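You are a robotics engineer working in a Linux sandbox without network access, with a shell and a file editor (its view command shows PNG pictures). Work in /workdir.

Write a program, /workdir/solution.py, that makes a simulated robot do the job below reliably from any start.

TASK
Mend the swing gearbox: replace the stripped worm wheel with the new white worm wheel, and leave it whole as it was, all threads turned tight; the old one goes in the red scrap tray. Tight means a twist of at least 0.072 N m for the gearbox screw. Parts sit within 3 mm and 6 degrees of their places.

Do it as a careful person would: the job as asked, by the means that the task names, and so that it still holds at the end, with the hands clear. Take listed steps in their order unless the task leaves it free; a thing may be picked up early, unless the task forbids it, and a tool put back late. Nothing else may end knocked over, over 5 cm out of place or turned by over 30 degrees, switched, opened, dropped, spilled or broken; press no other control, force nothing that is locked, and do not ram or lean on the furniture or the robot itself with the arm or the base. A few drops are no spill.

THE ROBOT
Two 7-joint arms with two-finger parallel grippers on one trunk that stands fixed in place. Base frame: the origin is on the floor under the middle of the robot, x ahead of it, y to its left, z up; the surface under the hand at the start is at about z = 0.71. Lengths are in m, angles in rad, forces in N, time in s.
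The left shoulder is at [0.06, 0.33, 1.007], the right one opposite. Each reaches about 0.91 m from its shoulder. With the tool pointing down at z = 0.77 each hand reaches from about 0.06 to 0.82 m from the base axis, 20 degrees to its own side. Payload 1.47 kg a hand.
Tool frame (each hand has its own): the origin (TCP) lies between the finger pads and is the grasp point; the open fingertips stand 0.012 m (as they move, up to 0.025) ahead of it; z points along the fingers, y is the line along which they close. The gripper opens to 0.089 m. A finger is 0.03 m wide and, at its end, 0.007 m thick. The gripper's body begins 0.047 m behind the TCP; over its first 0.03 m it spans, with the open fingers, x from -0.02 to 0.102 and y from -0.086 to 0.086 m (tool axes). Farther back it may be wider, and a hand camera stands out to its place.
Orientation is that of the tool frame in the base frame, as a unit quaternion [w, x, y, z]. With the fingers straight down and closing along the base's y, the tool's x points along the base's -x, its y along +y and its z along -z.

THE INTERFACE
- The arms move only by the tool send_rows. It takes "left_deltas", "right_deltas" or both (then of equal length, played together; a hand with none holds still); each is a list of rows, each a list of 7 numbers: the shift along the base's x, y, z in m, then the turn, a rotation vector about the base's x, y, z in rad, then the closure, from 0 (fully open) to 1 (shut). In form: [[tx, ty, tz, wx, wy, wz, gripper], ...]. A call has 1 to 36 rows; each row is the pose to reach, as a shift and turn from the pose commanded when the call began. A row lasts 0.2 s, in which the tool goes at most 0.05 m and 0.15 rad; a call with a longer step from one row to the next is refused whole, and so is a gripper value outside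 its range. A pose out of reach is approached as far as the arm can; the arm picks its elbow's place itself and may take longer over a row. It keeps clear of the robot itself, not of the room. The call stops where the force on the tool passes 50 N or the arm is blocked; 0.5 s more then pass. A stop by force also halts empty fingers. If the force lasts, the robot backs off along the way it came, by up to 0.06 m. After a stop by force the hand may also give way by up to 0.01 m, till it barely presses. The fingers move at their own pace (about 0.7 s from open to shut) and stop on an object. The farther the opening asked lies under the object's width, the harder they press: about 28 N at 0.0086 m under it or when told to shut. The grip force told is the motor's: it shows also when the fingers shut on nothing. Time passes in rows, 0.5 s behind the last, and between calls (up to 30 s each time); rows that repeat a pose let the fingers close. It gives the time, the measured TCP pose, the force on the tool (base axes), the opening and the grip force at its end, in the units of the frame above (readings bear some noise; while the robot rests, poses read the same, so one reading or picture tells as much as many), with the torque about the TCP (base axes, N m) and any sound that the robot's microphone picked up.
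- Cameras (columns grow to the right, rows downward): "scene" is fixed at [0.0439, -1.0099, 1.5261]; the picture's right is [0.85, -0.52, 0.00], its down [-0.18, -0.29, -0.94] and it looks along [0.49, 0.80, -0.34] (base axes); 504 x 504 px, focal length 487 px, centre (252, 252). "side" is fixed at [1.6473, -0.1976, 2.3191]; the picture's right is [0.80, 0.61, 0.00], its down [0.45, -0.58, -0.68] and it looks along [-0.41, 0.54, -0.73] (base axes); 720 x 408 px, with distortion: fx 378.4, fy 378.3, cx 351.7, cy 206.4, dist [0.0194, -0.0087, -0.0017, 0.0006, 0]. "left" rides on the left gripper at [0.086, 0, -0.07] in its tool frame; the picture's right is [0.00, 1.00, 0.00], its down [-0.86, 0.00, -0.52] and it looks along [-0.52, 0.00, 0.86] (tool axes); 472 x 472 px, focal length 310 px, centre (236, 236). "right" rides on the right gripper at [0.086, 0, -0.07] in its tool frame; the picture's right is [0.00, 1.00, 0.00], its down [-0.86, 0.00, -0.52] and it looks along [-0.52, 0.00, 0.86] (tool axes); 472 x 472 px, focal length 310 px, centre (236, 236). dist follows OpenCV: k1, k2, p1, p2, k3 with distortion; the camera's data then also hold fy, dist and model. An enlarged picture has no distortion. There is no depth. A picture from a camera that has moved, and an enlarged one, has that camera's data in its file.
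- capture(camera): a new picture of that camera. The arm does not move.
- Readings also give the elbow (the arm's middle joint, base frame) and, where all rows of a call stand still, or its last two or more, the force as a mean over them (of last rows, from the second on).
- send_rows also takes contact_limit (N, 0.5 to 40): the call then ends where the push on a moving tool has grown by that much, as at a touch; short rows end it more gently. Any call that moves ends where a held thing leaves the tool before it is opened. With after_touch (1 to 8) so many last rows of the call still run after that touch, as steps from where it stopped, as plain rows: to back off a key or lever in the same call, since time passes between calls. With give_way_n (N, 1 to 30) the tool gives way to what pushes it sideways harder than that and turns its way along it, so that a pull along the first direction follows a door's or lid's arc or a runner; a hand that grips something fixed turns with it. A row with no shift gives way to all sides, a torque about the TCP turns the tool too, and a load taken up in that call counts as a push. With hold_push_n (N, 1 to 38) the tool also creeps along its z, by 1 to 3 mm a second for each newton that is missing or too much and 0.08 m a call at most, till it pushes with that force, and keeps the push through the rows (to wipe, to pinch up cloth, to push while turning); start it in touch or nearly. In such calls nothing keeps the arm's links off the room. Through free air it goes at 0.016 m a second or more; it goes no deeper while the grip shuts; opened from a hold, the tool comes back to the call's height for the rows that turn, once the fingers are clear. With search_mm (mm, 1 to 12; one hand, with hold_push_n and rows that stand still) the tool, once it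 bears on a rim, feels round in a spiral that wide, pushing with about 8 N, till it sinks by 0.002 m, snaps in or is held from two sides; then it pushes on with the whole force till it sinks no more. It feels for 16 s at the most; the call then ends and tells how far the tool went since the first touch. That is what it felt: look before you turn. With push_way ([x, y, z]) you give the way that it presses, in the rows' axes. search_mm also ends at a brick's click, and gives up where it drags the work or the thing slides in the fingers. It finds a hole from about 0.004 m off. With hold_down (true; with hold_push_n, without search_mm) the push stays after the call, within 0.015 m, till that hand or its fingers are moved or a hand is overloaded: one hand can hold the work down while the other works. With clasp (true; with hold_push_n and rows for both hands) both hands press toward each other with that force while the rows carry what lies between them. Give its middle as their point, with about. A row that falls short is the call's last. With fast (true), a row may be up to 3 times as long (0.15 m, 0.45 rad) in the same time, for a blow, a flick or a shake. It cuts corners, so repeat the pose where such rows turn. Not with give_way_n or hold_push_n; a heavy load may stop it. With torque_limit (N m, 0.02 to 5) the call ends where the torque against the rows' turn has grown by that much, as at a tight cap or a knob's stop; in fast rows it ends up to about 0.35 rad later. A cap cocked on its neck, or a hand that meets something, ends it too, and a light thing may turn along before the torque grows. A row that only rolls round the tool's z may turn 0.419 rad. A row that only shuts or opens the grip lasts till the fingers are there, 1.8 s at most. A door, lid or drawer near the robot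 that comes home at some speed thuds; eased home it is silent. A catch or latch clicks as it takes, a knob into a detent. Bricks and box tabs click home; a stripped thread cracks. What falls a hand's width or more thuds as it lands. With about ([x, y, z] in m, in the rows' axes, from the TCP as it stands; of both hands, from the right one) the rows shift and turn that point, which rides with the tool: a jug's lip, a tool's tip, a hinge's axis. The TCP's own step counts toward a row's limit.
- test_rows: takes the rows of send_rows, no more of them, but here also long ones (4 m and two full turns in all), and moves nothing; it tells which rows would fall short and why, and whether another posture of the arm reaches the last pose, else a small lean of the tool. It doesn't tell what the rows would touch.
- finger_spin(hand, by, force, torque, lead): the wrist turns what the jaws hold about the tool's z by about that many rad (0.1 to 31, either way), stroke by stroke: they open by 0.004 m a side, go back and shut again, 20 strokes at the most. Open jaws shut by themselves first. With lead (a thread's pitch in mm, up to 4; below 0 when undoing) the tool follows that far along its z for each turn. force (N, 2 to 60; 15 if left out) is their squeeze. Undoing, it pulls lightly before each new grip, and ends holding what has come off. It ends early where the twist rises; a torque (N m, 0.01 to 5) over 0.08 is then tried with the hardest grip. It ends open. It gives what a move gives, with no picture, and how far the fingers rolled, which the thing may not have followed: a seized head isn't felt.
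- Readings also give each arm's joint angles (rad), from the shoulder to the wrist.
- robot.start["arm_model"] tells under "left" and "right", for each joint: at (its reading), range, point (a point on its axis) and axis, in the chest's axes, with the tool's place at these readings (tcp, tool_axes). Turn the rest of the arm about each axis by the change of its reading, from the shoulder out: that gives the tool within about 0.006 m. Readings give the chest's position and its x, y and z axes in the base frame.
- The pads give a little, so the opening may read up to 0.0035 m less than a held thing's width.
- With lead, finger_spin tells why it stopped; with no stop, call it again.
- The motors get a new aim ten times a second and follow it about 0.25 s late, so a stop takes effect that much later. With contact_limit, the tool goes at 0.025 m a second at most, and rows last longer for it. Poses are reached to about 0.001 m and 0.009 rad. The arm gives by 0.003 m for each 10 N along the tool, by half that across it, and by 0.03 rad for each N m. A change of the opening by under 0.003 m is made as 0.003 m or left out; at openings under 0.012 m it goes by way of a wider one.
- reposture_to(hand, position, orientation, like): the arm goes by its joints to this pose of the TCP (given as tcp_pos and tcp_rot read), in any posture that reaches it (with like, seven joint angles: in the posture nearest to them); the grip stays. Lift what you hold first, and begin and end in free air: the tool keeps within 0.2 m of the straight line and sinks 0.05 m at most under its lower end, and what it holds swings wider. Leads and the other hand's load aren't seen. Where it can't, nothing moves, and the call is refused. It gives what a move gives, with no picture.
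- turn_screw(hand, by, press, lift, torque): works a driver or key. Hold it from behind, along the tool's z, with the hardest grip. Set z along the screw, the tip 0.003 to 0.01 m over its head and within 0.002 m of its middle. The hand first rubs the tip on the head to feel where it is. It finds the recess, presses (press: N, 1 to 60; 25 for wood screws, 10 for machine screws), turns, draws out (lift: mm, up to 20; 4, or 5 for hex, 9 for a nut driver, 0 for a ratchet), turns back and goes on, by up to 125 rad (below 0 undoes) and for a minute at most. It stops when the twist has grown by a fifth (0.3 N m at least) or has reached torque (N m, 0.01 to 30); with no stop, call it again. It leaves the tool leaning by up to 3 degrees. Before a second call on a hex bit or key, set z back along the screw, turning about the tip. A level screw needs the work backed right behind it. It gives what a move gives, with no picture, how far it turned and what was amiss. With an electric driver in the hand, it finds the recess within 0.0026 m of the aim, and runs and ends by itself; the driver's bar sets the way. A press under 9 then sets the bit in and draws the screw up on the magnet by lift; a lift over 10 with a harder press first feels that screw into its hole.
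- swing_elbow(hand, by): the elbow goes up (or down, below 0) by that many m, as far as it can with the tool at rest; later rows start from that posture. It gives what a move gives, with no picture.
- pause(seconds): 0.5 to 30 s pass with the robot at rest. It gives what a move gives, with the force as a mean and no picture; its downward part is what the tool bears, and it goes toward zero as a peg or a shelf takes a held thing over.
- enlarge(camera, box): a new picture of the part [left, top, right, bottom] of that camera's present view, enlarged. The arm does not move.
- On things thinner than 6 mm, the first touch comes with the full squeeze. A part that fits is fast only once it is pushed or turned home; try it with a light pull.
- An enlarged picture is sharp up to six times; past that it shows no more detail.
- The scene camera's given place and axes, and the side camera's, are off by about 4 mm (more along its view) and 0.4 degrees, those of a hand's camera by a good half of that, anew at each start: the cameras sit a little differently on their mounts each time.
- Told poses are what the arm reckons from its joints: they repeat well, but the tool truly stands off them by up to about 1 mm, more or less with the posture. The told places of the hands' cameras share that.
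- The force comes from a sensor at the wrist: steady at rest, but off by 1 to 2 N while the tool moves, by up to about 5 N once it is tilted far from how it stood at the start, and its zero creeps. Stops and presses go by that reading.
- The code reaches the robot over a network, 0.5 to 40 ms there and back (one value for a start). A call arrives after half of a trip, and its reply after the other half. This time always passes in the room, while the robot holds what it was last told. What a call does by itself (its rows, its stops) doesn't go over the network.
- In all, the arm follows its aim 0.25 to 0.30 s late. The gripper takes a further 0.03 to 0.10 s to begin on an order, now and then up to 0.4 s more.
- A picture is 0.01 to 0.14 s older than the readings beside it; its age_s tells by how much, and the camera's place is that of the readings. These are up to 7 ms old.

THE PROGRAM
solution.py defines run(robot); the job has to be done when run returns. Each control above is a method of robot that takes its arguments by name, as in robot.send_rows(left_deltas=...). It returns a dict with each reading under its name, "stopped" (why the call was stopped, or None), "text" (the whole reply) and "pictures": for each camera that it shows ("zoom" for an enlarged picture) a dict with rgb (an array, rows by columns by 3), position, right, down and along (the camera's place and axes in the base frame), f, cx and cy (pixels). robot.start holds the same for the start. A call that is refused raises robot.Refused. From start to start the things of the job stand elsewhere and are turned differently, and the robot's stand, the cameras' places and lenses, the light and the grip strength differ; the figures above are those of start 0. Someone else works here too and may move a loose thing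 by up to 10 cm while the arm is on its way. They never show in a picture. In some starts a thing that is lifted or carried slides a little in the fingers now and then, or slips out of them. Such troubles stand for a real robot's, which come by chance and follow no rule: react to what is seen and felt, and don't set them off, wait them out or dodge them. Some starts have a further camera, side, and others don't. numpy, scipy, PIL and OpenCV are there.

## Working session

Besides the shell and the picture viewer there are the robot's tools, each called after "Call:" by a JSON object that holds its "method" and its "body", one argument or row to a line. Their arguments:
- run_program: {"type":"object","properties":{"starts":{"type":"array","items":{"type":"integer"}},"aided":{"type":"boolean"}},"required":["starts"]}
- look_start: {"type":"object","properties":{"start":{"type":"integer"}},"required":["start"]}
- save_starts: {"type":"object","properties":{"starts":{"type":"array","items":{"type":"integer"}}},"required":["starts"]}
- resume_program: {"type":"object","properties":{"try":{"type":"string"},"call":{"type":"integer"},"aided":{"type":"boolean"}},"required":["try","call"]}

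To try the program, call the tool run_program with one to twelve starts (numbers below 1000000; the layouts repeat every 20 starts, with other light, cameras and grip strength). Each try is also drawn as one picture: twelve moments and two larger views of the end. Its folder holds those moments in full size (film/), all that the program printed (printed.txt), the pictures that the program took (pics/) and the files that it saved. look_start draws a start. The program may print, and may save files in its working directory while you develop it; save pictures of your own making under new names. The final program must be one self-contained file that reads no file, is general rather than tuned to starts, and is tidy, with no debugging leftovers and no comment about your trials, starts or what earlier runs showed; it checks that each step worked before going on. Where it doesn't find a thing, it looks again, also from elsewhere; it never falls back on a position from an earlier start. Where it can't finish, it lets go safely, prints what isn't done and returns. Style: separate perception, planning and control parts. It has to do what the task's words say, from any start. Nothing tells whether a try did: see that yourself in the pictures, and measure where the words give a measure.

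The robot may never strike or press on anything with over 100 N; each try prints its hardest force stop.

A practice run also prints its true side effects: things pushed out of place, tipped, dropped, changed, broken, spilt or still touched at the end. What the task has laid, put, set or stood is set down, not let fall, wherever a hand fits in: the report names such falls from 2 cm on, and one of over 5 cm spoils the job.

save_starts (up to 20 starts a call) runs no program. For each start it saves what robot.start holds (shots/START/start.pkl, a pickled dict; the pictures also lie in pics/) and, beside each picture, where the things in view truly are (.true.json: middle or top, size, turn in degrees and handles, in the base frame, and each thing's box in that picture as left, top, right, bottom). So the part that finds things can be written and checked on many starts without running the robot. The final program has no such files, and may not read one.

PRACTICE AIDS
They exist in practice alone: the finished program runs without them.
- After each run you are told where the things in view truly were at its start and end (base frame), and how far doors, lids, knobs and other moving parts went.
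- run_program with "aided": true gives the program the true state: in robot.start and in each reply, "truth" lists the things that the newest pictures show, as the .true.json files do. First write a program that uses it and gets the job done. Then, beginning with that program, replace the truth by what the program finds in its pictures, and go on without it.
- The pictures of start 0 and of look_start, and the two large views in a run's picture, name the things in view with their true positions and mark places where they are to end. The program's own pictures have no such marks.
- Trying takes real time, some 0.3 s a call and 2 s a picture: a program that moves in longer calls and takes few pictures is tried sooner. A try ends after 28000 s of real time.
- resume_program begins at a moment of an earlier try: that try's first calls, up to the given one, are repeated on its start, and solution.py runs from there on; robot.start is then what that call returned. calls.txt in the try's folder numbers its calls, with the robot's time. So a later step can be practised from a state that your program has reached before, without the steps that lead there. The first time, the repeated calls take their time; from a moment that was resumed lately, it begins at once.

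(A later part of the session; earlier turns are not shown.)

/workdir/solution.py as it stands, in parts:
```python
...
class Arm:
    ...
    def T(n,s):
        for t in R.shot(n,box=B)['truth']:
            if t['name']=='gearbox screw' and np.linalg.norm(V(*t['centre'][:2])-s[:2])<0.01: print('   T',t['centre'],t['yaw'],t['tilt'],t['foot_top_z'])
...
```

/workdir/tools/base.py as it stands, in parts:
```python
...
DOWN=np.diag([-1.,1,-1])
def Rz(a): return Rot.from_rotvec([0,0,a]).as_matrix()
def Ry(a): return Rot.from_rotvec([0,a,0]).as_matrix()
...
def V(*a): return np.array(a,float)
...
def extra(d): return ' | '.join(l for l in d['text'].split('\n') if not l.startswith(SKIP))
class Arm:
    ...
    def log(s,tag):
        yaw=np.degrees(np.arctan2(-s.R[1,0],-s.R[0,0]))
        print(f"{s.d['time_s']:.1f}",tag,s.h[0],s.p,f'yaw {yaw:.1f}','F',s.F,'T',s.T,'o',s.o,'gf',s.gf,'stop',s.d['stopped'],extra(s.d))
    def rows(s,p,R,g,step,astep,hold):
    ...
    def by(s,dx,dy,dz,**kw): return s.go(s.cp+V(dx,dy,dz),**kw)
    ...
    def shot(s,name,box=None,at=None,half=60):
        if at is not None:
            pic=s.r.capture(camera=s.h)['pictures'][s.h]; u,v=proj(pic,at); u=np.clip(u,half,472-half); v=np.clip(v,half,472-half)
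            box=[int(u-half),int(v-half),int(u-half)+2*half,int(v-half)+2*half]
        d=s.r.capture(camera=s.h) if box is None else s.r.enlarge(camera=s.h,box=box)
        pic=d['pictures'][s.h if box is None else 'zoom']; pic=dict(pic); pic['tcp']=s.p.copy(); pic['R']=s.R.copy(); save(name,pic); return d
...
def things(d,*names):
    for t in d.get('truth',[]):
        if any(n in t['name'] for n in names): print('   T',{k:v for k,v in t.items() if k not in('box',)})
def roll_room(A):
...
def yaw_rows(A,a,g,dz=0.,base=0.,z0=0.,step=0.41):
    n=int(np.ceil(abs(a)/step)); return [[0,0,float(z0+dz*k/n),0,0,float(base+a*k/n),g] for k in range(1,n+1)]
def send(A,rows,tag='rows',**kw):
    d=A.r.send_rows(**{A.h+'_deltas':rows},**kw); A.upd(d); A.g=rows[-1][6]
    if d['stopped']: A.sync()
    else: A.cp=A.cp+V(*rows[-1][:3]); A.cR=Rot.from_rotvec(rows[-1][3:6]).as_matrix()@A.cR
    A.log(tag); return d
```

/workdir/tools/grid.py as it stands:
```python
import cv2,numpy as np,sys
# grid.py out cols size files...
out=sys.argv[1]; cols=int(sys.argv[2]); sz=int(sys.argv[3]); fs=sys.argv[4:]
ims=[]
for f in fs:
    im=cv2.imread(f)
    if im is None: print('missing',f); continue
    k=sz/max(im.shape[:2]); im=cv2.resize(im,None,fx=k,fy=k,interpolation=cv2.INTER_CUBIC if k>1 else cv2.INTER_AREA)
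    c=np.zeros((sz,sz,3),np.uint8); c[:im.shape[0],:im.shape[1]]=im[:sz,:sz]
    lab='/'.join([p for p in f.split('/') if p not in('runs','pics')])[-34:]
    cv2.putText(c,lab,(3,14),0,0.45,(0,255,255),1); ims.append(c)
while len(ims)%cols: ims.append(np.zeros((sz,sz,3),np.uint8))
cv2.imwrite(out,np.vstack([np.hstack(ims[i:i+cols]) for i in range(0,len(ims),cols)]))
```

```bash
cd /workdir; cut -c1-170 runs/007_start0/printed.txt
```

```text
34.7 go r [ 0.466  -0.1275  0.8296] yaw 0.0 F [ 0.1  0.3 -0.2] T [-0.05  0.02  0.  ] o 0.0152 gf 0.0 stop None 
36.7 go r [ 0.4656 -0.1267  0.8016] yaw 0.0 F [0.  0.  0.9] T [-0.02  0.    0.  ] o 0.0152 gf 0.0 stop stopped in row 2 (right hand): the force on the tool changed by as 
37.7 go r [ 0.466  -0.1274  0.8017] yaw 0.0 F [0.1 0.  0. ] T [-0.01  0.01  0.01] o 0.0152 gf 0.0 stop None 
[1.316, 0.335, -0.848, 2.285, 0.401, 0.668, -2.967]
40.8 rows r [ 0.466  -0.1273  0.8018] yaw 79.1 F [-0.2  0.   0.3] T [ 0.    0.   -0.02] o 0.0152 gf 0.2 stop None 
[1.772, 1.03, -1.456, 2.203, 1.182, 1.178, 1.44]
44.9 turn r [ 0.4659 -0.1271  0.8024] yaw 28.7 F [-0.7  1.2 -0.2] T [-0.01 -0.11  0.01] o 0.0088 gf 27.9 stop None 
[0.042, 0.236, 0.419, 2.302, -0.169, 0.623, -3.056]
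48.7 back r [ 0.4663 -0.1276  0.8026] yaw 78.9 F [0.1 0.  0.1] T [ 0.01  0.01 -0.01] o 0.0147 gf 0.1 stop None 
   T [0.467, -0.127, 0.774] -139.0 0 [0.766, 0.781]
52.5 turn r [ 0.466  -0.1271  0.8032] yaw 29.0 F [-0.4  0.1  0.2] T [ 0.08 -0.06  0.  ] o 0.0088 gf 27.6 stop None 
[0.017, 0.237, 0.443, 2.3, -0.169, 0.628, -3.06]
56.3 back r [ 0.4658 -0.1271  0.8032] yaw 79.0 F [0.  0.1 0. ] T [-0.03  0.   -0.01] o 0.0156 gf 0.1 stop None 
   T [0.466, -0.127, 0.774] 171.0 0 [0.767, 0.782]
60.1 turn r [ 0.4658 -0.1271  0.8037] yaw 28.6 F [-1.9  1.   0.5] T [0.03 0.01 0.01] o 0.0088 gf 28.0 stop None 
[-0.002, 0.237, 0.463, 2.302, -0.173, 0.628, -3.053]
63.8 back r [ 0.4665 -0.1271  0.8035] yaw 79.0 F [0.2 0.6 0.1] T [-0.07  0.   -0.01] o 0.0147 gf 0.1 stop None 
   T [0.466, -0.127, 0.775] 120.0 0 [0.767, 0.782]
67.7 turn r [ 0.4655 -0.1274  0.8041] yaw 29.0 F [-1.9  1.5  0.6] T [-0.01  0.04  0.01] o 0.0088 gf 27.6 stop None 
[0.051, 0.23, 0.41, 2.3, -0.155, 0.63, -3.07]
68.4 go r [ 0.4654 -0.1274  0.8041] yaw 28.8 F [-0.6  2.5 -3.9] T [ 0.07 -0.01  0.01] o 0.0088 gf 28.6 stop None 
69.2 go r [ 0.4654 -0.1274  0.8041] yaw 28.8 F [-2.7  1.3  0.6] T [0.06 0.07 0.  ] o 0.0088 gf 28.3 stop None 
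72.9 back r [ 0.4668 -0.1272  0.8049] yaw 79.2 F [ 0.3  0.  -0.1] T [0.   0.04 0.  ] o 0.0156 gf 0.0 stop None 
   T [0.466, -0.127, 0.776] 66.0 0 [0.768, 0.783]
76.7 turn r [ 0.4659 -0.1271  0.8047] yaw 28.8 F [-0.3  0.   0.5] T [ 0.08 -0.1   0.  ] o 0.0088 gf 28.2 stop None 
[0.03, 0.23, 0.431, 2.306, -0.162, 0.623, -3.063]
77.5 go r [ 0.4659 -0.1271  0.8047] yaw 28.6 F [ 1.5  0.8 -5.2] T [ 0.1  -0.12  0.01] o 0.0088 gf 27.9 stop None 
78.2 go r [ 0.4659 -0.1271  0.8047] yaw 28.6 F [-1.3 -0.6  0.2] T [ 0.08 -0.06  0.01] o 0.0088 gf 27.8 stop None 
82.0 back r [ 0.4658 -0.1274  0.8054] yaw 78.8 F [ 0.2 -0.4  0. ] T [0.07 0.03 0.  ] o 0.0143 gf 0.1 stop None 
   T [0.466, -0.127, 0.776] 8.0 0 [0.769, 0.784]
85.8 turn r [ 0.4657 -0.1272  0.8059] yaw 28.7 F [-2.2  1.1  1. ] T [0.09 0.04 0.  ] o 0.0088 gf 28.0 stop None 
[0.016, 0.23, 0.445, 2.3, -0.161, 0.634, -3.063]
86.5 go r [ 0.4657 -0.1273  0.8059] yaw 28.6 F [-1.7  2.  -1.9] T [ 0.07 -0.03  0.  ] o 0.0088 gf 27.9 stop None 
87.4 go r [ 0.4655 -0.1272  0.8059] yaw 28.7 F [-2.5  1.9  1. ] T [0.05 0.09 0.  ] o 0.0088 gf 27.9 stop None 
91.1 back r [ 0.4668 -0.128   0.806 ] yaw 79.0 F [ 0.3 -0.3  0. ] T [0.05 0.05 0.01] o 0.0147 gf 0.1 stop None 
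   T [0.466, -0.127, 0.777] -38.0 0 [0.77, 0.785]
94.9 turn r [ 0.466  -0.1271  0.8062] yaw 29.0 F [-2.1  1.2  0.5] T [ 0.09 -0.02  0.01] o 0.0088 gf 28.2 stop None 
[0.014, 0.23, 0.447, 2.299, -0.162, 0.637, -3.065]
95.7 go r [ 0.4659 -0.1271  0.8062] yaw 28.6 F [ 0.1  1.2 -2.6] T [ 0.04 -0.02  0.01] o 0.0088 gf 28.5 stop None 
96.4 go r [ 0.4659 -0.1271  0.8062] yaw 28.5 F [-0.9 -0.1 -0.1] T [ 0.08 -0.02  0.  ] o 0.0088 gf 27.9 stop None 
100.2 back r [ 0.4658 -0.1272  0.8065] yaw 79.1 F [-0.1 -0.1 -0.1] T [ 0.03 -0.03  0.  ] o 0.0147 gf 0.1 stop None 
   T [0.466, -0.127, 0.778] -89.0 0 [0.77, 0.785]
104.0 turn r [ 0.4658 -0.1275  0.8064] yaw 28.8 F [-1.3  0.7  0. ] T [ 0.03 -0.05  0.  ] o 0.0088 gf 28.1 stop None 
[0.01, 0.229, 0.45, 2.302, -0.166, 0.635, -3.061]
104.7 go r [ 0.4658 -0.1276  0.8084] yaw 28.6 F [-0.5  0.3 -0.2] T [ 0.05 -0.03  0.  ] o 0.0088 gf 28.3 stop None 
105.5 go r [ 0.4658 -0.1274  0.807 ] yaw 28.6 F [-0.4 -0.1 -0.1] T [ 0.05 -0.04  0.  ] o 0.0088 gf 27.8 stop None 
109.2 back r [ 0.4659 -0.1272  0.8069] yaw 79.1 F [-0.1 -0.1 -0.3] T [ 0.02 -0.02  0.  ] o 0.0147 gf 0.1 stop None 
   T [0.467, -0.127, 0.778] -140.0 0 [0.77, 0.785]
113.1 turn r [ 0.466  -0.1273  0.8068] yaw 28.8 F [-0.4  0.2 -0.2] T [ 0.03 -0.03  0.  ] o 0.0088 gf 28.3 stop None 
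[0.007, 0.23, 0.456, 2.297, -0.169, 0.642, -3.056]
113.8 go r [ 0.4659 -0.1273  0.8089] yaw 28.6 F [-0.2  0.  -0.5] T [ 0.   -0.04  0.  ] o 0.0088 gf 27.5 stop None 
114.5 go r [ 0.466  -0.1274  0.8077] yaw 28.6 F [-0.2  0.  -0.2] T [ 0.03 -0.01  0.  ] o 0.0088 gf 27.4 stop None 
118.3 back r [ 0.4663 -0.1272  0.8072] yaw 79.1 F [-0.1  0.1 -0.1] T [ 0.   -0.03 -0.01] o 0.0143 gf 0.0 stop None 
   T [0.467, -0.127, 0.778] 168.0 0 [0.77, 0.785]
122.3 turn r [ 0.4657 -0.1276  0.8076] yaw 28.6 F [-0.6  1.  -0.7] T [-0.03 -0.01  0.  ] o 0.0088 gf 28.1 stop None 
[0.007, 0.225, 0.454, 2.3, -0.164, 0.639, -3.06]
123.1 go r [ 0.466  -0.1274  0.8094] yaw 28.6 F [-0.3 -0.2  0. ] T [ 0.04 -0.06  0.  ] o 0.0088 gf 27.8 stop None 
123.8 go r [ 0.4658 -0.1274  0.8083] yaw 28.6 F [-0.4  0.1  0.1] T [ 0.06 -0.04  0.  ] o 0.0088 gf 27.4 stop None 
127.6 back r [ 0.4663 -0.1276  0.8082] yaw 79.1 F [-0.6  0.  -0.4] T [ 0.  -0.1  0. ] o 0.0147 gf 0.0 stop None 
   T [0.467, -0.127, 0.778] 118.0 0 [0.77, 0.785]
131.4 turn r [ 0.4663 -0.1273  0.8099] yaw 29.0 F [0.6 0.9 3. ] T [ 0.06 -0.06  0.  ] o 0.0 gf 21.6 stop None 
[0.009, 0.22, 0.454, 2.302, -0.164, 0.639, -3.063]
132.1 go r [ 0.466  -0.1274  0.8099] yaw 28.7 F [-0.2  0.   1. ] T [ 0.   -0.06  0.  ] o 0.0 gf 22.0 stop None 
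132.9 go r [ 0.4663 -0.1273  0.8098] yaw 28.6 F [-0.3 -0.1  2.3] T [ 0.02 -0.04  0.  ] o 0.0 gf 21.4 stop None 
136.6 back r [ 0.466  -0.1276  0.8087] yaw 78.8 F [-0.4 -0.1  0. ] T [ 0.02 -0.06 -0.01] o 0.0147 gf 0.0 stop None 
   T [0.466, -0.127, 0.778] 50.0 0 [0.77, 0.785]
140.6 turn r [ 0.4659 -0.1275  0.8096] yaw 28.6 F [ 0.1 -0.2  0.4] T [ 0.05 -0.05 -0.01] o 0.0 gf 21.8 stop None 
[0.009, 0.22, 0.452, 2.3, -0.157, 0.642, -3.065]
141.5 go r [ 0.4657 -0.1277  0.8106] yaw 28.5 F [-0.2 -0.3  0. ] T [ 0.05 -0.03 -0.01] o 0.0 gf 22.9 stop stopped in row 1 (right hand): the held thing left the tool; the
142.3 go r [ 0.4659 -0.1278  0.8095] yaw 28.5 F [-0.2 -0.4  0.2] T [ 0.09 -0.05  0.  ] o 0.0 gf 22.2 stop None 
146.0 back r [ 0.4658 -0.1277  0.8093] yaw 78.9 F [-0.2 -0.1 -0.1] T [ 0.03 -0.04  0.  ] o 0.0147 gf 0.2 stop None 
   T [0.466, -0.127, 0.778] -17.0 0 [0.77, 0.785]
148.1 turn r [ 0.4659 -0.1281  0.8095] yaw -164.0 F [-0.3 -0.2  0.3] T [ 0.06 -0.04 -0.01] o 0.0 gf 22.0 stop stopped in row 7 (right hand): the held thing left the tool;
[0.367, 0.202, 0.094, 2.293, -0.028, 0.651, 0.202]
148.8 go r [ 0.4659 -0.1281  0.8108] yaw -164.0 F [-0.2 -0.5 -0.1] T [ 0.09 -0.04 -0.01] o 0.0 gf 22.3 stop None 
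149.6 go r [ 0.466  -0.128   0.8095] yaw -164.0 F [-0.1 -0.4 -0.1] T [ 0.08 -0.02 -0.01] o 0.0 gf 22.4 stop None 
154.3 back r [ 0.4661 -0.1287  0.8089] yaw -18.9 F [-0.2 -0.1  0.2] T [ 0.03 -0.04 -0.01] o 0.0147 gf 0.0 stop None right hand out of reach, approached as far as the arm 
   T [0.466, -0.127, 0.778] 59.0 0 [0.77, 0.785]
158.1 turn r [ 0.466  -0.1295  0.8095] yaw -69.4 F [ 0.  -0.4  0. ] T [ 0.08  0.   -0.01] o 0.0 gf 22.6 stop None 
[1.778, 1.475, -1.66, 2.178, 1.438, 1.587, -2.335]
159.6 go r [ 0.4658 -0.1277  0.812 ] yaw -69.5 F [-0.4 -0.1  0.1] T [ 0.03 -0.07  0.  ] o 0.0 gf 23.0 stop None 
160.3 go r [ 0.4657 -0.1278  0.8099] yaw -69.5 F [-0.3 -0.2  0.1] T [ 0.04 -0.05  0.  ] o 0.0 gf 22.6 stop None 
164.1 back r [ 0.4658 -0.1279  0.8102] yaw -19.0 F [-0.2 -0.3  0.1] T [ 0.05 -0.03 -0.02] o 0.0147 gf 0.0 stop None 
   T [0.466, -0.127, 0.778] 60.0 0 [0.77, 0.785]
```

```bash
cd /workdir; tail -3 runs/007_start0/calls.txt; grep -n "118.3" runs/007_start0/calls.txt; cat tools/base.py > solution.py; cat >> solution.py <<'E'
def run(robot):
    R=Arm(robot,'right'); L=Arm(robot,'left')
    go=1-0.015/0.089
    R.by(0,0,0.04)
    for s in (V(0.4682,-0.1868,0),V(0.5302,-0.1848,0)):
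        R.go(s+V(0,0,0.85),o=0.015)
        R.go(s+V(0,0,0.78),contact_limit=3)
        z=R.p[2]
        R.go(s+V(0,0,z+0.0004),hold=1)
        for i in range(11):
            send(R,[[0,0,0,0,0,0,1]]+yaw_rows(R,5.2,1,dz=0.0006),'turn')
            free=False
            if i>=7:
                R.by(0,0,0.002); free=R.F[2]>-1.2; R.by(0,0,-0.002)
            send(R,[[0,0,0,0,0,0,go]]+yaw_rows(R,-5.2,go,dz=-0.0004),'back')
            if free: break
        R.by(0,0,0.05)
    send(R,yaw_rows(R,4.9,go))
    c=V(0.498,-0.156,0)
    R.go(c+V(-0.02,0,0.88),DOWN,o=0.05)
    things(R.shot('c0',at=c+V(0,0,0.78),half=90),'screw','cover')
    R.go(c+V(0,0,0.86))
    R.go(c+V(0,0,0.812),contact_limit=3)
    R.go(g=1,hold=1)
    for i in range(3): R.by(0,0,0.003,hold=1)
    R.go(R.cp+V(0,0,0.06),step=0.01)
    things(R.shot('c1'),'screw','cover','wheel','bush','spac')
    R.go([0.36,-0.27,0.88],step=0.02)
    R.go([0.36,-0.27,0.77],step=0.02)
    R.go([0.36,-0.27,0.73],contact_limit=3)
    things(R.shot('c2'),'screw','cover')
    R.go(o=0.05,hold=1)
    R.by(0,0,0.06)
    things(R.shot('c3'),'screw','cover')
    R.by(0,0,0.1)
    R.go(c+V(0.01,0,0.88),o=0.089)
    things(R.shot('c4',at=c+V(0,0,0.78),half=90),'')
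    R.go(c+V(-0.06,0,0.86),Ry(-0.4)@DOWN)
    R.shot('c5',at=c+V(0,0,0.78),half=90)
E
```

```text
95 160.3 s send_rows
96 164.1 s send_rows
97 164.1 s enlarge
71:71 118.3 s send_rows
72:72 118.3 s enlarge
```

Call:
{"method": "resume_program", "body": {
  "try": "007_start0",
  "call": 71,
  "aided": true
}}

```text
start 0: the program ran to its end; ended at 276 s after 71 calls; force stops 0; side effects: none; picture: runs/008_start0/film.png
truly, at the start (base frame, m): pedestal fan motor middle [0.497, -0.101, 0.766], turned -88.0 degrees; white worm wheel middle [0.536, -0.286, 0.736], turned 135.0 degrees; black gearbox cover middle [0.498, -0.151, 0.788], turned -88.0 degrees; gearbox screw middle [0.466, -0.122, 0.773], turned -88.0 degrees; gearbox screw middle [0.468, -0.182, 0.773], turned -88.0 degrees; gearbox screw middle [0.53, -0.18, 0.773], turned -88.0 degrees; cream pull knob middle [0.498, -0.151, 0.823], turned -88.0 degrees; gear scrap top [0.509, 0.087, 0.714], turned -80.0 degrees; blue screwdriver middle [0.467, -0.34, 0.733], turned -90.0 degrees; gear board middle [0.515, -0.34, 0.721], turned -90.0 degrees; red scrap tray middle [0.509, 0.087, 0.722], turned -80.0 degrees; gearbox leaflet middle [0.706, -0.098, 0.844], turned -90.0 degrees; copper wire middle [0.63, 0.333, 0.718]
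truly, at the end (base frame, m): pedestal fan motor middle [0.497, -0.106, 0.766], turned -88.0 degrees; white worm wheel middle [0.536, -0.286, 0.736], turned 135.0 degrees; brass clutch collar middle [0.498, -0.156, 0.795], turned -88.0 degrees; black gearbox cover middle [0.36, -0.27, 0.725], turned -89.0 degrees; cream pull knob middle [0.38, -0.15, 0.723], turned -86.0 degrees; stripped worm wheel middle [0.498, -0.156, 0.772], turned -88.0 degrees; gear scrap top [0.509, 0.087, 0.714], turned -80.0 degrees; blue screwdriver middle [0.467, -0.34, 0.733], turned -90.0 degrees; gear board middle [0.515, -0.34, 0.721], turned -90.0 degrees; gearbox leaflet middle [0.706, -0.098, 0.844], turned -90.0 degrees; red scrap tray middle [0.509, 0.087, 0.722], turned -80.0 degrees; copper wire middle [0.63, 0.333, 0.718]
truly, parts that move: red side cutters handle turns from 0 (shut) to 38 (open) degrees: -0 at the start, -0 to -0 on the way, -0 at the end
 'blue screwdriver', 'centre': [0.467, -0.34, 0.733], 'size': [0.204, 0.034, 0.031], 'yaw': -90.0, 'tilt': 0, 'foot_top_z': [0.718, 0.749], 'handles': [[0.467, -0.284, 0.733]]}
271.3 go r [ 0.3595 -0.2696  0.9086] yaw 0.2 F [-0.2 -0.5  0.4] T [ 0.08 -0.05 -0.01] o 0.0499 gf 0.1 stop None 
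273.6 go r [ 0.5083 -0.1568  0.8803] yaw 0.1 F [-0.3  0.   0.1] T [ 0.   -0.06  0.01] o 0.0889 gf 0.1 stop None 
   T {'name': 'pedestal fan motor', 'centre': [0.497, -0.106, 0.766], 'size': [0.2, 0.11, 0.112], 'yaw': -88.0, 'tilt': 0, 'foot_top_z': [0.71, 0.822]}
   T {'name': 'white worm wheel', 'centre': [0.536, -0.286, 0.736], 'size': [0.029, 0.029, 0.036], 'yaw': 135.0, 'tilt': 0, 'foot_top_z': [0.718, 0.754]}
   T {'name': 'brass clutch collar', 'centre': [0.498, -0.156, 0.795], 'size': [0.019, 0.019, 0.01], 'yaw': -88.0, 'tilt': 0, 'foot_top_z': [0.79, 0.8]}
   T {'name': 'black gearbox cover', 'centre': [0.36, -0.27, 0.725], 'size': [0.078, 0.076, 0.031], 'yaw': -89.0, 'tilt': 0, 'foot_top_z': [0.71, 0.741]}
   T {'name': 'cream pull knob', 'centre': [0.38, -0.15, 0.723], 'size': [0.022, 0.022, 0.026], 'yaw': -86.0, 'tilt': 0, 'foot_top_z': [0.71, 0.736]}
   T {'name': 'stripped worm wheel', 'centre': [0.498, -0.156, 0.772], 'size': [0.029, 0.029, 0.036], 'yaw': -88.0, 'tilt': 0, 'foot_top_z': [0.754, 0.79]}
   T {'name': 'gear scrap', 'top': [0.509, 0.087, 0.714], 'size': [0.104, 0.104], 'yaw': -80.0}
   T {'name': 'gearbox leaflet', 'centre': [0.706, -0.098, 0.844], 'size': [0.42, 0.193, 0.265], 'yaw': -90.0, 'tilt': 0, 'foot_top_z': [0.711, 0.976]}
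   T {'name': 'blue screwdriver', 'centre': [0.467, -0.34, 0.733], 'size': [0.204, 0.034, 0.031], 'yaw': -90.0, 'tilt': 0, 'foot_top_z': [0.718, 0.749], 'handles': [[0.467, -0.284, 0.733]]}
   T {'name': 'gear board', 'centre': [0.515, -0.34, 0.721], 'size': [0.225, 0.16, 0.022], 'yaw': -90.0, 'tilt': 0, 'foot_top_z': [0.71, 0.732]}
   T {'name': 'red scrap tray', 'centre': [0.509, 0.087, 0.722], 'size': [0.11, 0.11, 0.025], 'yaw': -80.0, 'tilt': 0, 'foot_top_z': [0.71, 0.735]}
   T {'name': 'copper wire', 'centre': [0.63, 0.333, 0.718], 'corners': [[0.967, 0.082, 0.748], [0.35, 0.745, 0.754], [0.35, 0.745, 0.754], [0.923, 0.067, 0.711]], 'top_z': 0.778}
   T {'name': 'red side cutters', 'centre': [0.931, -0.092, 0.719], 'size': [0.178, 0.048, 0.017], 'yaw': 45.0, 'tilt': 0, 'foot_top_z': [0.711, 0.728]}
275.8 go r [ 0.4389 -0.1562  0.8609] yaw -0.4 F [-0.6  0.1 -0.3] T [-0.01 -0.12  0.01] o 0.0889 gf 0.2 stop None
```

```bash
cd /workdir; cut -c1-200 runs/008_start0/printed.txt | grep -v -e ' turn ' -e ' back ' | tail -52;  python3 tools/grid.py tmp/b.png 3 600 runs/008_start0/c{0,1,2,3,4,5}.png
```

```text
251.6 rows r [ 0.5305 -0.1848  0.8535] yaw 0.2 F [-0.5 -0.5  0.1] T [ 0.06 -0.08 -0.01] o 0.0147 gf 0.1 stop None 
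252.7 go r [ 0.4782 -0.1561  0.8803] yaw 0.2 F [-0.3  0.1  0.1] T [ 0.   -0.06  0.  ] o 0.0499 gf 0.1 stop None 
   T {'name': 'black gearbox cover', 'centre': [0.498, -0.156, 0.788], 'size': [0.078, 0.076, 0.031], 'yaw': -88.0, 'tilt': 0, 'foot_top_z': [0.773, 0.804]}
   T {'name': 'gearbox screw', 'centre': [0.466, -0.127, 0.778], 'size': [0.009, 0.009, 0.015], 'yaw': 168.0, 'tilt': 0, 'foot_top_z': [0.77, 0.785]}
   T {'name': 'gearbox screw', 'centre': [0.468, -0.187, 0.778], 'size': [0.009, 0.009, 0.015], 'yaw': 122.0, 'tilt': 0, 'foot_top_z': [0.77, 0.785]}
   T {'name': 'gearbox screw', 'centre': [0.53, -0.185, 0.778], 'size': [0.009, 0.009, 0.015], 'yaw': 128.0, 'tilt': 0, 'foot_top_z': [0.77, 0.785]}
   T {'name': 'blue screwdriver', 'centre': [0.467, -0.34, 0.733], 'size': [0.204, 0.034, 0.031], 'yaw': -90.0, 'tilt': 0, 'foot_top_z': [0.718, 0.749], 'handles': [[0.467, -0.284, 0.733]]}
253.6 go r [ 0.4988 -0.1554  0.8602] yaw 0.2 F [0.1 0.  0.4] T [0. 0. 0.] o 0.0499 gf 0.1 stop None 
256.0 go r [ 0.498  -0.1555  0.8112] yaw 0.2 F [-0.2 -0.2  0. ] T [ 0.04 -0.04 -0.01] o 0.0499 gf 0.1 stop None 
257.4 go r [ 0.4979 -0.1556  0.8112] yaw 0.2 F [-0.1 -0.7 -0.2] T [ 0.05 -0.04 -0.01] o 0.0268 gf 27.8 stop None 
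258.3 go r [ 0.4975 -0.1557  0.8144] yaw 0.2 F [-0.3 -0.2 -0.6] T [ 0.04 -0.06  0.  ] o 0.0268 gf 28.2 stop None 
259.3 go r [ 0.4976 -0.1556  0.8174] yaw 0.2 F [ 0.  -0.5 -0.5] T [ 0.08 -0.02 -0.01] o 0.0268 gf 28.0 stop None 
260.2 go r [ 0.498  -0.156   0.8207] yaw 0.2 F [-1.   0.1 -0.5] T [ 0.04 -0.04  0.  ] o 0.0268 gf 28.7 stop None 
262.0 go r [ 0.498  -0.1559  0.8806] yaw 0.2 F [-0.2 -0.2 -0.5] T [ 0.03 -0.03  0.  ] o 0.0268 gf 27.6 stop None 
   T {'name': 'white worm wheel', 'centre': [0.536, -0.286, 0.736], 'size': [0.029, 0.029, 0.036], 'yaw': 135.0, 'tilt': 0, 'foot_top_z': [0.718, 0.754]}
   T {'name': 'black gearbox cover', 'centre': [0.499, -0.156, 0.858], 'size': [0.078, 0.076, 0.031], 'yaw': -89.0, 'tilt': 0, 'foot_top_z': [0.842, 0.873]}
   T {'name': 'gearbox screw', 'centre': [0.467, -0.127, 0.842], 'size': [0.009, 0.009, 0.015], 'yaw': 168.0, 'tilt': 0, 'foot_top_z': [0.835, 0.85]}
   T {'name': 'gearbox screw', 'centre': [0.469, -0.187, 0.842], 'size': [0.009, 0.009, 0.015], 'yaw': 122.0, 'tilt': 0, 'foot_top_z': [0.835, 0.85]}
   T {'name': 'gearbox screw', 'centre': [0.531, -0.185, 0.842], 'size': [0.009, 0.009, 0.015], 'yaw': 128.0, 'tilt': 0, 'foot_top_z': [0.835, 0.85]}
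   T {'name': 'stripped worm wheel', 'centre': [0.498, -0.156, 0.772], 'size': [0.029, 0.029, 0.036], 'yaw': -88.0, 'tilt': 0, 'foot_top_z': [0.754, 0.79]}
   T {'name': 'blue screwdriver', 'centre': [0.467, -0.34, 0.733], 'size': [0.204, 0.034, 0.031], 'yaw': -90.0, 'tilt': 0, 'foot_top_z': [0.718, 0.749], 'handles': [[0.467, -0.284, 0.733]]}
264.4 go r [ 0.3599 -0.269   0.8796] yaw 0.2 F [-0.3 -0.4 -0.5] T [ 0.06 -0.04 -0.01] o 0.0268 gf 27.6 stop None 
266.1 go r [ 0.36   -0.2692  0.7696] yaw 0.2 F [ 0.  -0.5 -0.1] T [0.09 0.   0.  ] o 0.0268 gf 28.1 stop None 
267.9 go r [ 0.3594 -0.2697  0.7481] yaw 0.2 F [-0.8 -0.4  1.2] T [-0.02 -0.09 -0.02] o 0.0268 gf 27.7 stop stopped in row 2 (right hand): the force on the tool changed by as much as was asked; the co
   T {'name': 'black gearbox cover', 'centre': [0.36, -0.27, 0.726], 'size': [0.078, 0.076, 0.031], 'yaw': -89.0, 'tilt': 0, 'foot_top_z': [0.71, 0.741]}
   T {'name': 'gearbox screw', 'centre': [0.329, -0.24, 0.718], 'size': [0.009, 0.009, 0.015], 'yaw': 167.0, 'tilt': 0, 'foot_top_z': [0.71, 0.725]}
   T {'name': 'gearbox screw', 'centre': [0.331, -0.3, 0.718], 'size': [0.009, 0.009, 0.015], 'yaw': 122.0, 'tilt': 0, 'foot_top_z': [0.71, 0.725]}
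   T {'name': 'gearbox screw', 'centre': [0.393, -0.299, 0.718], 'size': [0.009, 0.009, 0.015], 'yaw': 127.0, 'tilt': 0, 'foot_top_z': [0.71, 0.725]}
   T {'name': 'blue screwdriver', 'centre': [0.467, -0.34, 0.733], 'size': [0.204, 0.034, 0.031], 'yaw': -90.0, 'tilt': 0, 'foot_top_z': [0.718, 0.749], 'handles': [[0.467, -0.284, 0.733]]}
269.1 go r [ 0.3595 -0.2697  0.7481] yaw 0.2 F [-0.2 -0.3 -0.1] T [ 0.06 -0.03 -0.01] o 0.0499 gf 0.1 stop None 
270.1 go r [ 0.3596 -0.2691  0.8082] yaw 0.2 F [-0.2 -0.4 -0.1] T [ 0.08 -0.04 -0.01] o 0.0499 gf 0.1 stop None 
   T {'name': 'black gearbox cover', 'centre': [0.36, -0.27, 0.725], 'size': [0.078, 0.076, 0.031], 'yaw': -89.0, 'tilt': 0, 'foot_top_z': [0.71, 0.741]}
   T {'name': 'gearbox screw', 'centre': [0.329, -0.24, 0.718], 'size': [0.009, 0.009, 0.015], 'yaw': 167.0, 'tilt': 0, 'foot_top_z': [0.71, 0.725]}
   T {'name': 'gearbox screw', 'centre': [0.331, -0.3, 0.718], 'size': [0.009, 0.009, 0.015], 'yaw': 122.0, 'tilt': 0, 'foot_top_z': [0.71, 0.725]}
   T {'name': 'gearbox screw', 'centre': [0.393, -0.299, 0.718], 'size': [0.009, 0.009, 0.015], 'yaw': 127.0, 'tilt': 0, 'foot_top_z': [0.71, 0.725]}
   T {'name': 'blue screwdriver', 'centre': [0.467, -0.34, 0.733], 'size': [0.204, 0.034, 0.031], 'yaw': -90.0, 'tilt': 0, 'foot_top_z': [0.718, 0.749], 'handles': [[0.467, -0.284, 0.733]]}
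271.3 go r [ 0.3595 -0.2696  0.9086] yaw 0.2 F [-0.2 -0.5  0.4] T [ 0.08 -0.05 -0.01] o 0.0499 gf 0.1 stop None 
273.6 go r [ 0.5083 -0.1568  0.8803] yaw 0.1 F [-0.3  0.   0.1] T [ 0.   -0.06  0.01] o 0.0889 gf 0.1 stop None 
   T {'name': 'pedestal fan motor', 'centre': [0.497, -0.106, 0.766], 'size': [0.2, 0.11, 0.112], 'yaw': -88.0, 'tilt': 0, 'foot_top_z': [0.71, 0.822]}
   T {'name': 'white worm wheel', 'centre': [0.536, -0.286, 0.736], 'size': [0.029, 0.029, 0.036], 'yaw': 135.0, 'tilt': 0, 'foot_top_z': [0.718, 0.754]}
   T {'name': 'brass clutch collar', 'centre': [0.498, -0.156, 0.795], 'size': [0.019, 0.019, 0.01], 'yaw': -88.0, 'tilt': 0, 'foot_top_z': [0.79, 0.8]}
   T {'name': 'black gearbox cover', 'centre': [0.36, -0.27, 0.725], 'size': [0.078, 0.076, 0.031], 'yaw': -89.0, 'tilt': 0, 'foot_top_z': [0.71, 0.741]}
   T {'name': 'cream pull knob', 'centre': [0.38, -0.15, 0.723], 'size': [0.022, 0.022, 0.026], 'yaw': -86.0, 'tilt': 0, 'foot_top_z': [0.71, 0.736]}
   T {'name': 'stripped worm wheel', 'centre': [0.498, -0.156, 0.772], 'size': [0.029, 0.029, 0.036], 'yaw': -88.0, 'tilt': 0, 'foot_top_z': [0.754, 0.79]}
   T {'name': 'gear scrap', 'top': [0.509, 0.087, 0.714], 'size': [0.104, 0.104], 'yaw': -80.0}
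   T {'name': 'gearbox leaflet', 'centre': [0.706, -0.098, 0.844], 'size': [0.42, 0.193, 0.265], 'yaw': -90.0, 'tilt': 0, 'foot_top_z': [0.711, 0.976]}
   T {'name': 'blue screwdriver', 'centre': [0.467, -0.34, 0.733], 'size': [0.204, 0.034, 0.031], 'yaw': -90.0, 'tilt': 0, 'foot_top_z': [0.718, 0.749], 'handles': [[0.467, -0.284, 0.733]]}
   T {'name': 'gear board', 'centre': [0.515, -0.34, 0.721], 'size': [0.225, 0.16, 0.022], 'yaw': -90.0, 'tilt': 0, 'foot_top_z': [0.71, 0.732]}
   T {'name': 'red scrap tray', 'centre': [0.509, 0.087, 0.722], 'size': [0.11, 0.11, 0.025], 'yaw': -80.0, 'tilt': 0, 'foot_top_z': [0.71, 0.735]}
   T {'name': 'copper wire', 'centre': [0.63, 0.333, 0.718], 'corners': [[0.967, 0.082, 0.748], [0.35, 0.745, 0.754], [0.35, 0.745, 0.754], [0.923, 0.067, 0.711]], 'top_z': 0.778}
   T {'name': 'red side cutters', 'centre': [0.931, -0.092, 0.719], 'size': [0.178, 0.048, 0.017], 'yaw': 45.0, 'tilt': 0, 'foot_top_z': [0.711, 0.728]}
275.8 go r [ 0.4389 -0.1562  0.8609] yaw -0.4 F [-0.6  0.1 -0.3] T [-0.01 -0.12  0.01] o 0.0889 gf 0.2 stop None 
```

View /workdir/tmp/b.png

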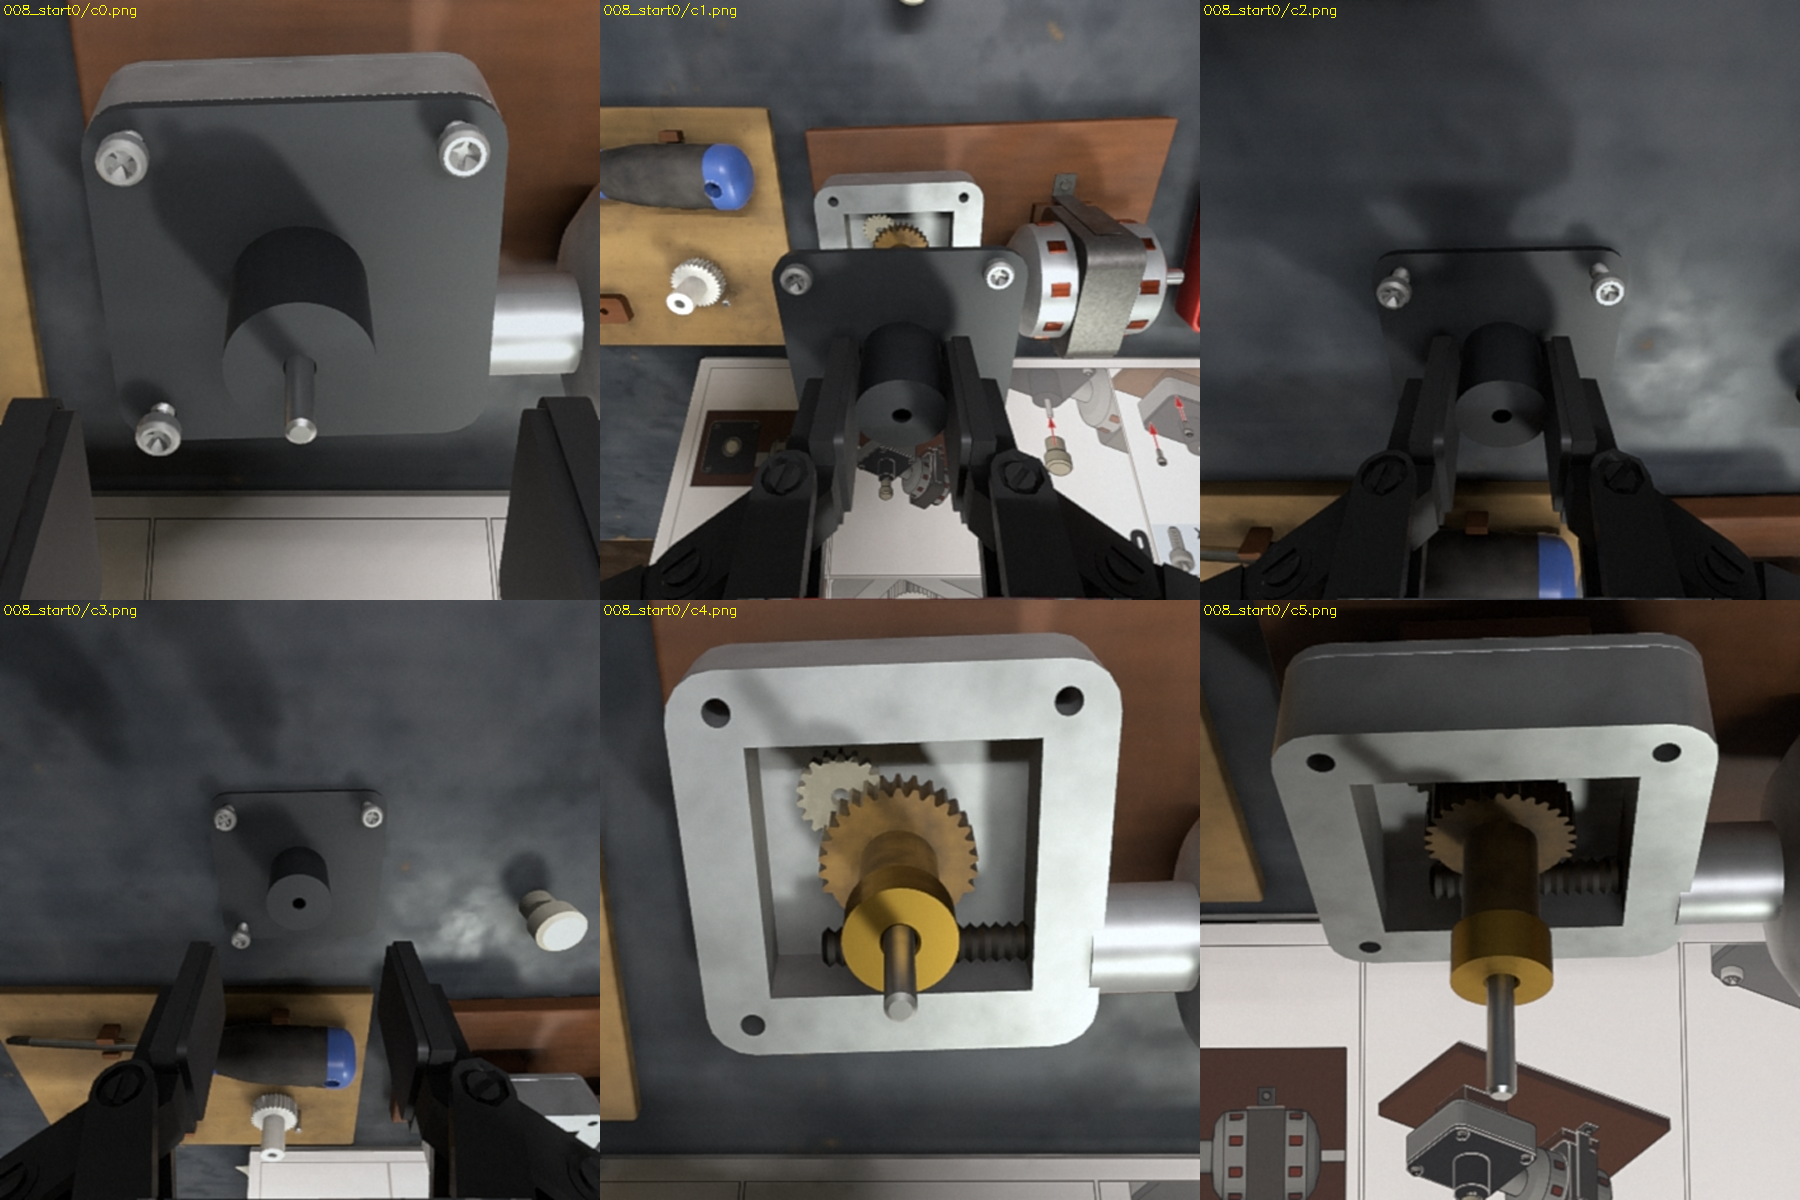

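```bash
cd /workdir; tail -2 runs/008_start0/calls.txt; python3 - <<'E'
s=open('tools/base.py').read()
s=s.replace("""print('   T',{k:v for k,v in t.items() if k not in('box',)})""","""print('   T',t['name'],t.get('centre'),t.get('yaw'),t.get('tilt'),t.get('foot_top_z'))""")
s=s.replace("""print(f"{s.d['time_s']:.1f}",tag,s.h[0],s.p,f'yaw {yaw:.1f}','F',s.F,'T',s.T,'o',s.o,'gf',s.gf,'stop',s.d['stopped'],extra(s.d))""","""if LOG[0] or s.d['stopped'] or extra(s.d): print(f"{s.d['time_s']:.0f}",tag,s.h[0],s.p,f'y{yaw:.0f}','F',s.F,'Tz',s.T[2],'o',s.o,extra(s.d).replace('the force on the tool changed by as much as was asked; the commanded pose now lies on the row\\'s line, as far along as the tool got','touch'))""")
s=s.replace("SKIP=(","LOG=[True]\nSKIP=(")
open('tools/base.py','w').write(s)
E
cat tools/base.py > solution.py; cat >> solution.py <<'E'
def run(robot):
    R=Arm(robot,'right'); L=Arm(robot,'left')
    c=V(0.4981,-0.1558,0); LOG[0]=False
    def pick(p,z,o,up=0.9):
        R.go(p+V(0,0,up),DOWN,o=o); R.go(p+V(0,0,z+0.025),step=0.02); R.go(g=1,hold=1); R.log('grip'); print('width',R.o)
        R.go(p+V(0,0,up),step=0.01)
    def put(p,z,o):
        R.go(p+V(0,0,0.9)); R.go(p+V(0,0,z+0.035)); R.go(p+V(0,0,z),contact_limit=2); R.go(o=o); R.go(p+V(0,0,0.9))
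    def fit(z0,z1,o,n):
        R.go(c+V(0,0,0.9)); R.go(c+V(0,0,z0)); R.shot(n,box=[156,160,316,360])
        LOG[0]=True
        R.go(c+V(0,0,z1),contact_limit=3)
        things(R.shot(n+'b',box=[156,160,316,360]),'white','collar','cover','screw ')
        LOG[0]=False
    pick(c,0.7908,0.035); put(V(0.38,-0.09,0),0.71,0.035)
    pick(c,0.775,0.035); put(V(0.38,-0.03,0),0.73,0.035)
    R.go(c+V(0,0,0.89)); R.shot('e0',at=c+V(0,0,0.79),half=70)
    R.go(c+V(-0.08,0,0.86),Ry(-0.6)@DOWN); R.shot('e1',at=c+V(0,0,0.79),half=80)
    R.go(V(0.36,-0.03,0.80),Ry(-0.0)@DOWN); R.shot('e2',at=V(0.38,-0.03,0.725),half=50)
    R.go(V(0.36,-0.03,0.9))
    pick(V(0.536,-0.286,0),0.739,0.035)
    fit(0.873,0.795,0.035,'w')
E
```

```text
141 275.9 s capture
142 275.9 s enlarge
```

Call:
{"method": "resume_program", "body": {
  "try": "008_start0",
  "call": 142,
  "aided": true
}}

```text
start 0: the program ran to its end; ended at 325 s after 37 calls; force stops 0; side effects: gear wheel is still touched; picture: runs/009_start0/film.png
truly, at the start (base frame, m): pedestal fan motor middle [0.497, -0.101, 0.766], turned -88.0 degrees; white worm wheel middle [0.536, -0.286, 0.736], turned 135.0 degrees; black gearbox cover middle [0.498, -0.151, 0.788], turned -88.0 degrees; gearbox screw middle [0.466, -0.122, 0.773], turned -88.0 degrees; gearbox screw middle [0.468, -0.182, 0.773], turned -88.0 degrees; gearbox screw middle [0.53, -0.18, 0.773], turned -88.0 degrees; cream pull knob middle [0.498, -0.151, 0.823], turned -88.0 degrees; gear scrap top [0.509, 0.087, 0.714], turned -80.0 degrees; blue screwdriver middle [0.467, -0.34, 0.733], turned -90.0 degrees; gear board middle [0.515, -0.34, 0.721], turned -90.0 degrees; red scrap tray middle [0.509, 0.087, 0.722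], turned -80.0 degrees; gearbox leaflet middle [0.706, -0.098, 0.844], turned -90.0 degrees; copper wire middle [0.63, 0.333, 0.718]
truly, at the end (base frame, m): pedestal fan motor middle [0.497, -0.106, 0.766], turned -88.0 degrees; white worm wheel middle [0.499, -0.156, 0.772], turned 135.0 degrees; brass clutch collar middle [0.38, -0.09, 0.715], turned -88.0 degrees; black gearbox cover middle [0.36, -0.27, 0.725], turned -89.0 degrees; cream pull knob middle [0.38, -0.15, 0.723], turned -86.0 degrees; stripped worm wheel middle [0.381, -0.03, 0.728], turned -88.0 degrees; gear scrap top [0.509, 0.087, 0.714], turned -80.0 degrees; blue screwdriver middle [0.467, -0.34, 0.733], turned -90.0 degrees; gear board middle [0.515, -0.34, 0.721], turned -90.0 degrees; gearbox leaflet middle [0.706, -0.098, 0.844], turned -90.0 degrees; red scrap tray middle [0.509, 0.087, 0.722], turned -80.0 degrees; copper wire middle [0.63, 0.333, 0.718]; red side cutters middle [0.931, -0.092, 0.719], turned 45.0 degrees
truly, parts that move: red side cutters handle turns from 0 (shut) to 38 (open) degrees: -0 at the start, -0 to -0 on the way, -0 at the end
width 0.0187
286 go r [ 0.3798 -0.0903  0.7356] y-0 F [-0.3 -0.5  0.6] Tz 0.01 o 0.0187 stopped in row 1 (right hand): touch
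width 0.0147
301 go r [ 0.3804 -0.0294  0.7553] y-0 F [ 0.   0.  -0.1] Tz 0.0 o 0.0147 stopped in row 1 (right hand): touch
width 0.0143
325 go r [ 0.4974 -0.1561  0.7996] y0 F [-0.5 -0.5  0.8] Tz -0.01 o 0.0143 stopped in row 2 (right hand): touch
   T white worm wheel [0.499, -0.156, 0.772] 135.0 0 [0.754, 0.79]
   T brass clutch collar [0.38, -0.09, 0.715] -88.0 0 [0.71, 0.72]
   T black gearbox cover [0.36, -0.27, 0.725] -89.0 0 [0.71, 0.741]
```

```bash
cd /workdir; python3 tools/grid.py tmp/b.png 5 400 runs/009_start0/{e0,e1,e2,w,wb}.png
```

```text
(no output)
```

View /workdir/tmp/b.png

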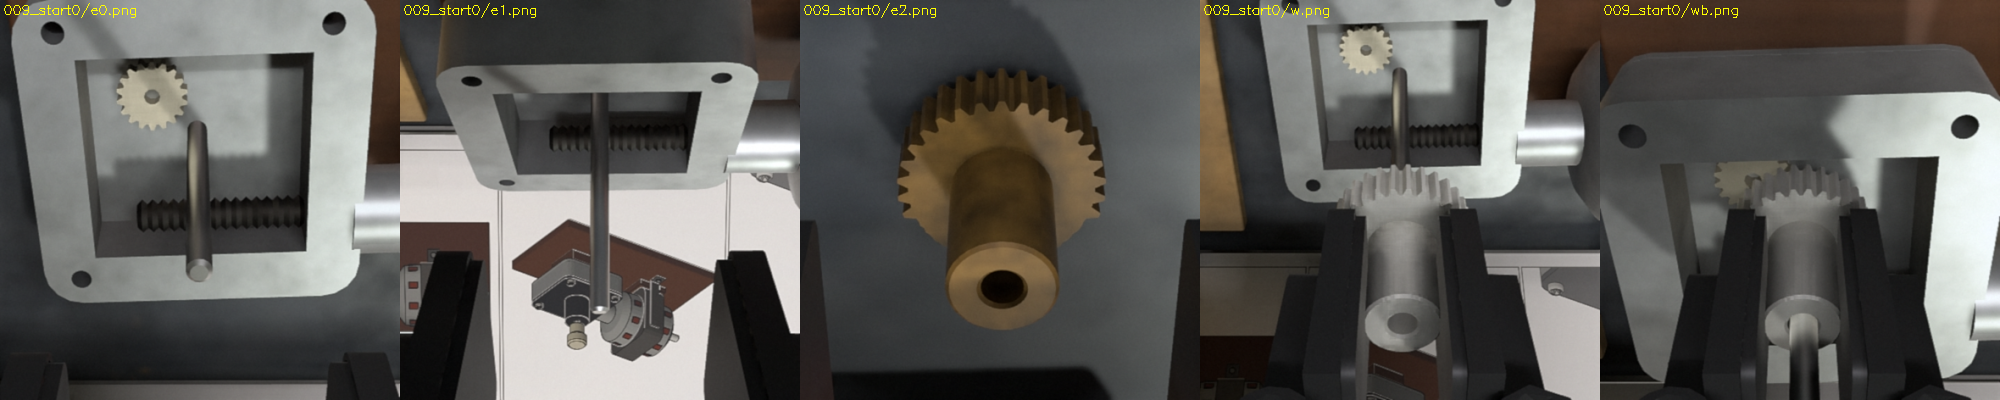

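```bash
cd /workdir; tail -1 runs/009_start0/calls.txt; cat tools/base.py > solution.py; cat >> solution.py <<'E'
def run(robot):
    R=Arm(robot,'right'); L=Arm(robot,'left')
    c=V(0.4981,-0.1558,0); LOG[0]=False
    def pick(p,z,o,up=0.9,Rr=DOWN):
        R.go(p+V(0,0,up),Rr,o=o); R.go(p+V(0,0,z+0.025),step=0.02); R.go(g=1,hold=1); R.log('grip'); print('width',R.o)
        R.go(p+V(0,0,up),step=0.01)
    def fit(z0,z1,o,n,Rr=DOWN):
        R.go(c+V(0,0,0.9),Rr); R.go(c+V(0,0,z0))
        R.go(c+V(0,0,z1),contact_limit=3)
        things(R.shot(n+'b',box=[136,140,336,340]),'collar','cover','x screw')
        R.go(o=o); R.go(c+V(0,0,0.9))
    R.go(o=0.035); R.go(c+V(0,0,0.9))
    pick(V(0.38,-0.09,0),0.711,0.035); fit(0.86,0.81,0.035,'col')
    pick(V(0.3597,-0.2697,0),0.723,0.05); fit(0.868,0.805,0.05,'cov',Rz(0.017)@DOWN)
    things(R.shot('cv',at=c+V(0,0,0.78),half=70),'cover','x screw')
    go=1-0.015/0.089
    R.go(R=DOWN,o=0.015)
    for s in (V(0.4660,-0.1270,0),V(0.4682,-0.1868,0),V(0.5302,-0.1848,0)):
        R.go(s+V(0,0,0.85),DOWN,o=0.015)
        R.go(s+V(0,0,0.8055))
        for i in range(11):
            z=R.cp[2]
            d=send(R,[[0,0,0,0,0,0,1]]+yaw_rows(R,-5.0,1,dz=-0.00055),'turn',torque_limit=0.05)
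            print(i,R.p,R.F,R.o)
            if d['stopped']:
                things(R.shot('sc',box=[176,210,296,330]),'x screw'); 
            a=np.arctan2(-R.cR[1,0],-R.cR[0,0]); a=a if a<0.3 else a-2*np.pi
            send(R,[[0,0,0,0,0,0,go]]+yaw_rows(R,-a+1e-4,go),'back')
            R.go(s+V(0,0,max(0.802,z-0.00055)))
            if d['stopped'] and i>6: break
        R.by(0,0,0.05)
    R.go(c+V(0,0,0.9))
    things(R.shot('cv2',at=c+V(0,0,0.78),half=70),'cover','x screw')
E
```

```text
179 324.8 s enlarge
```

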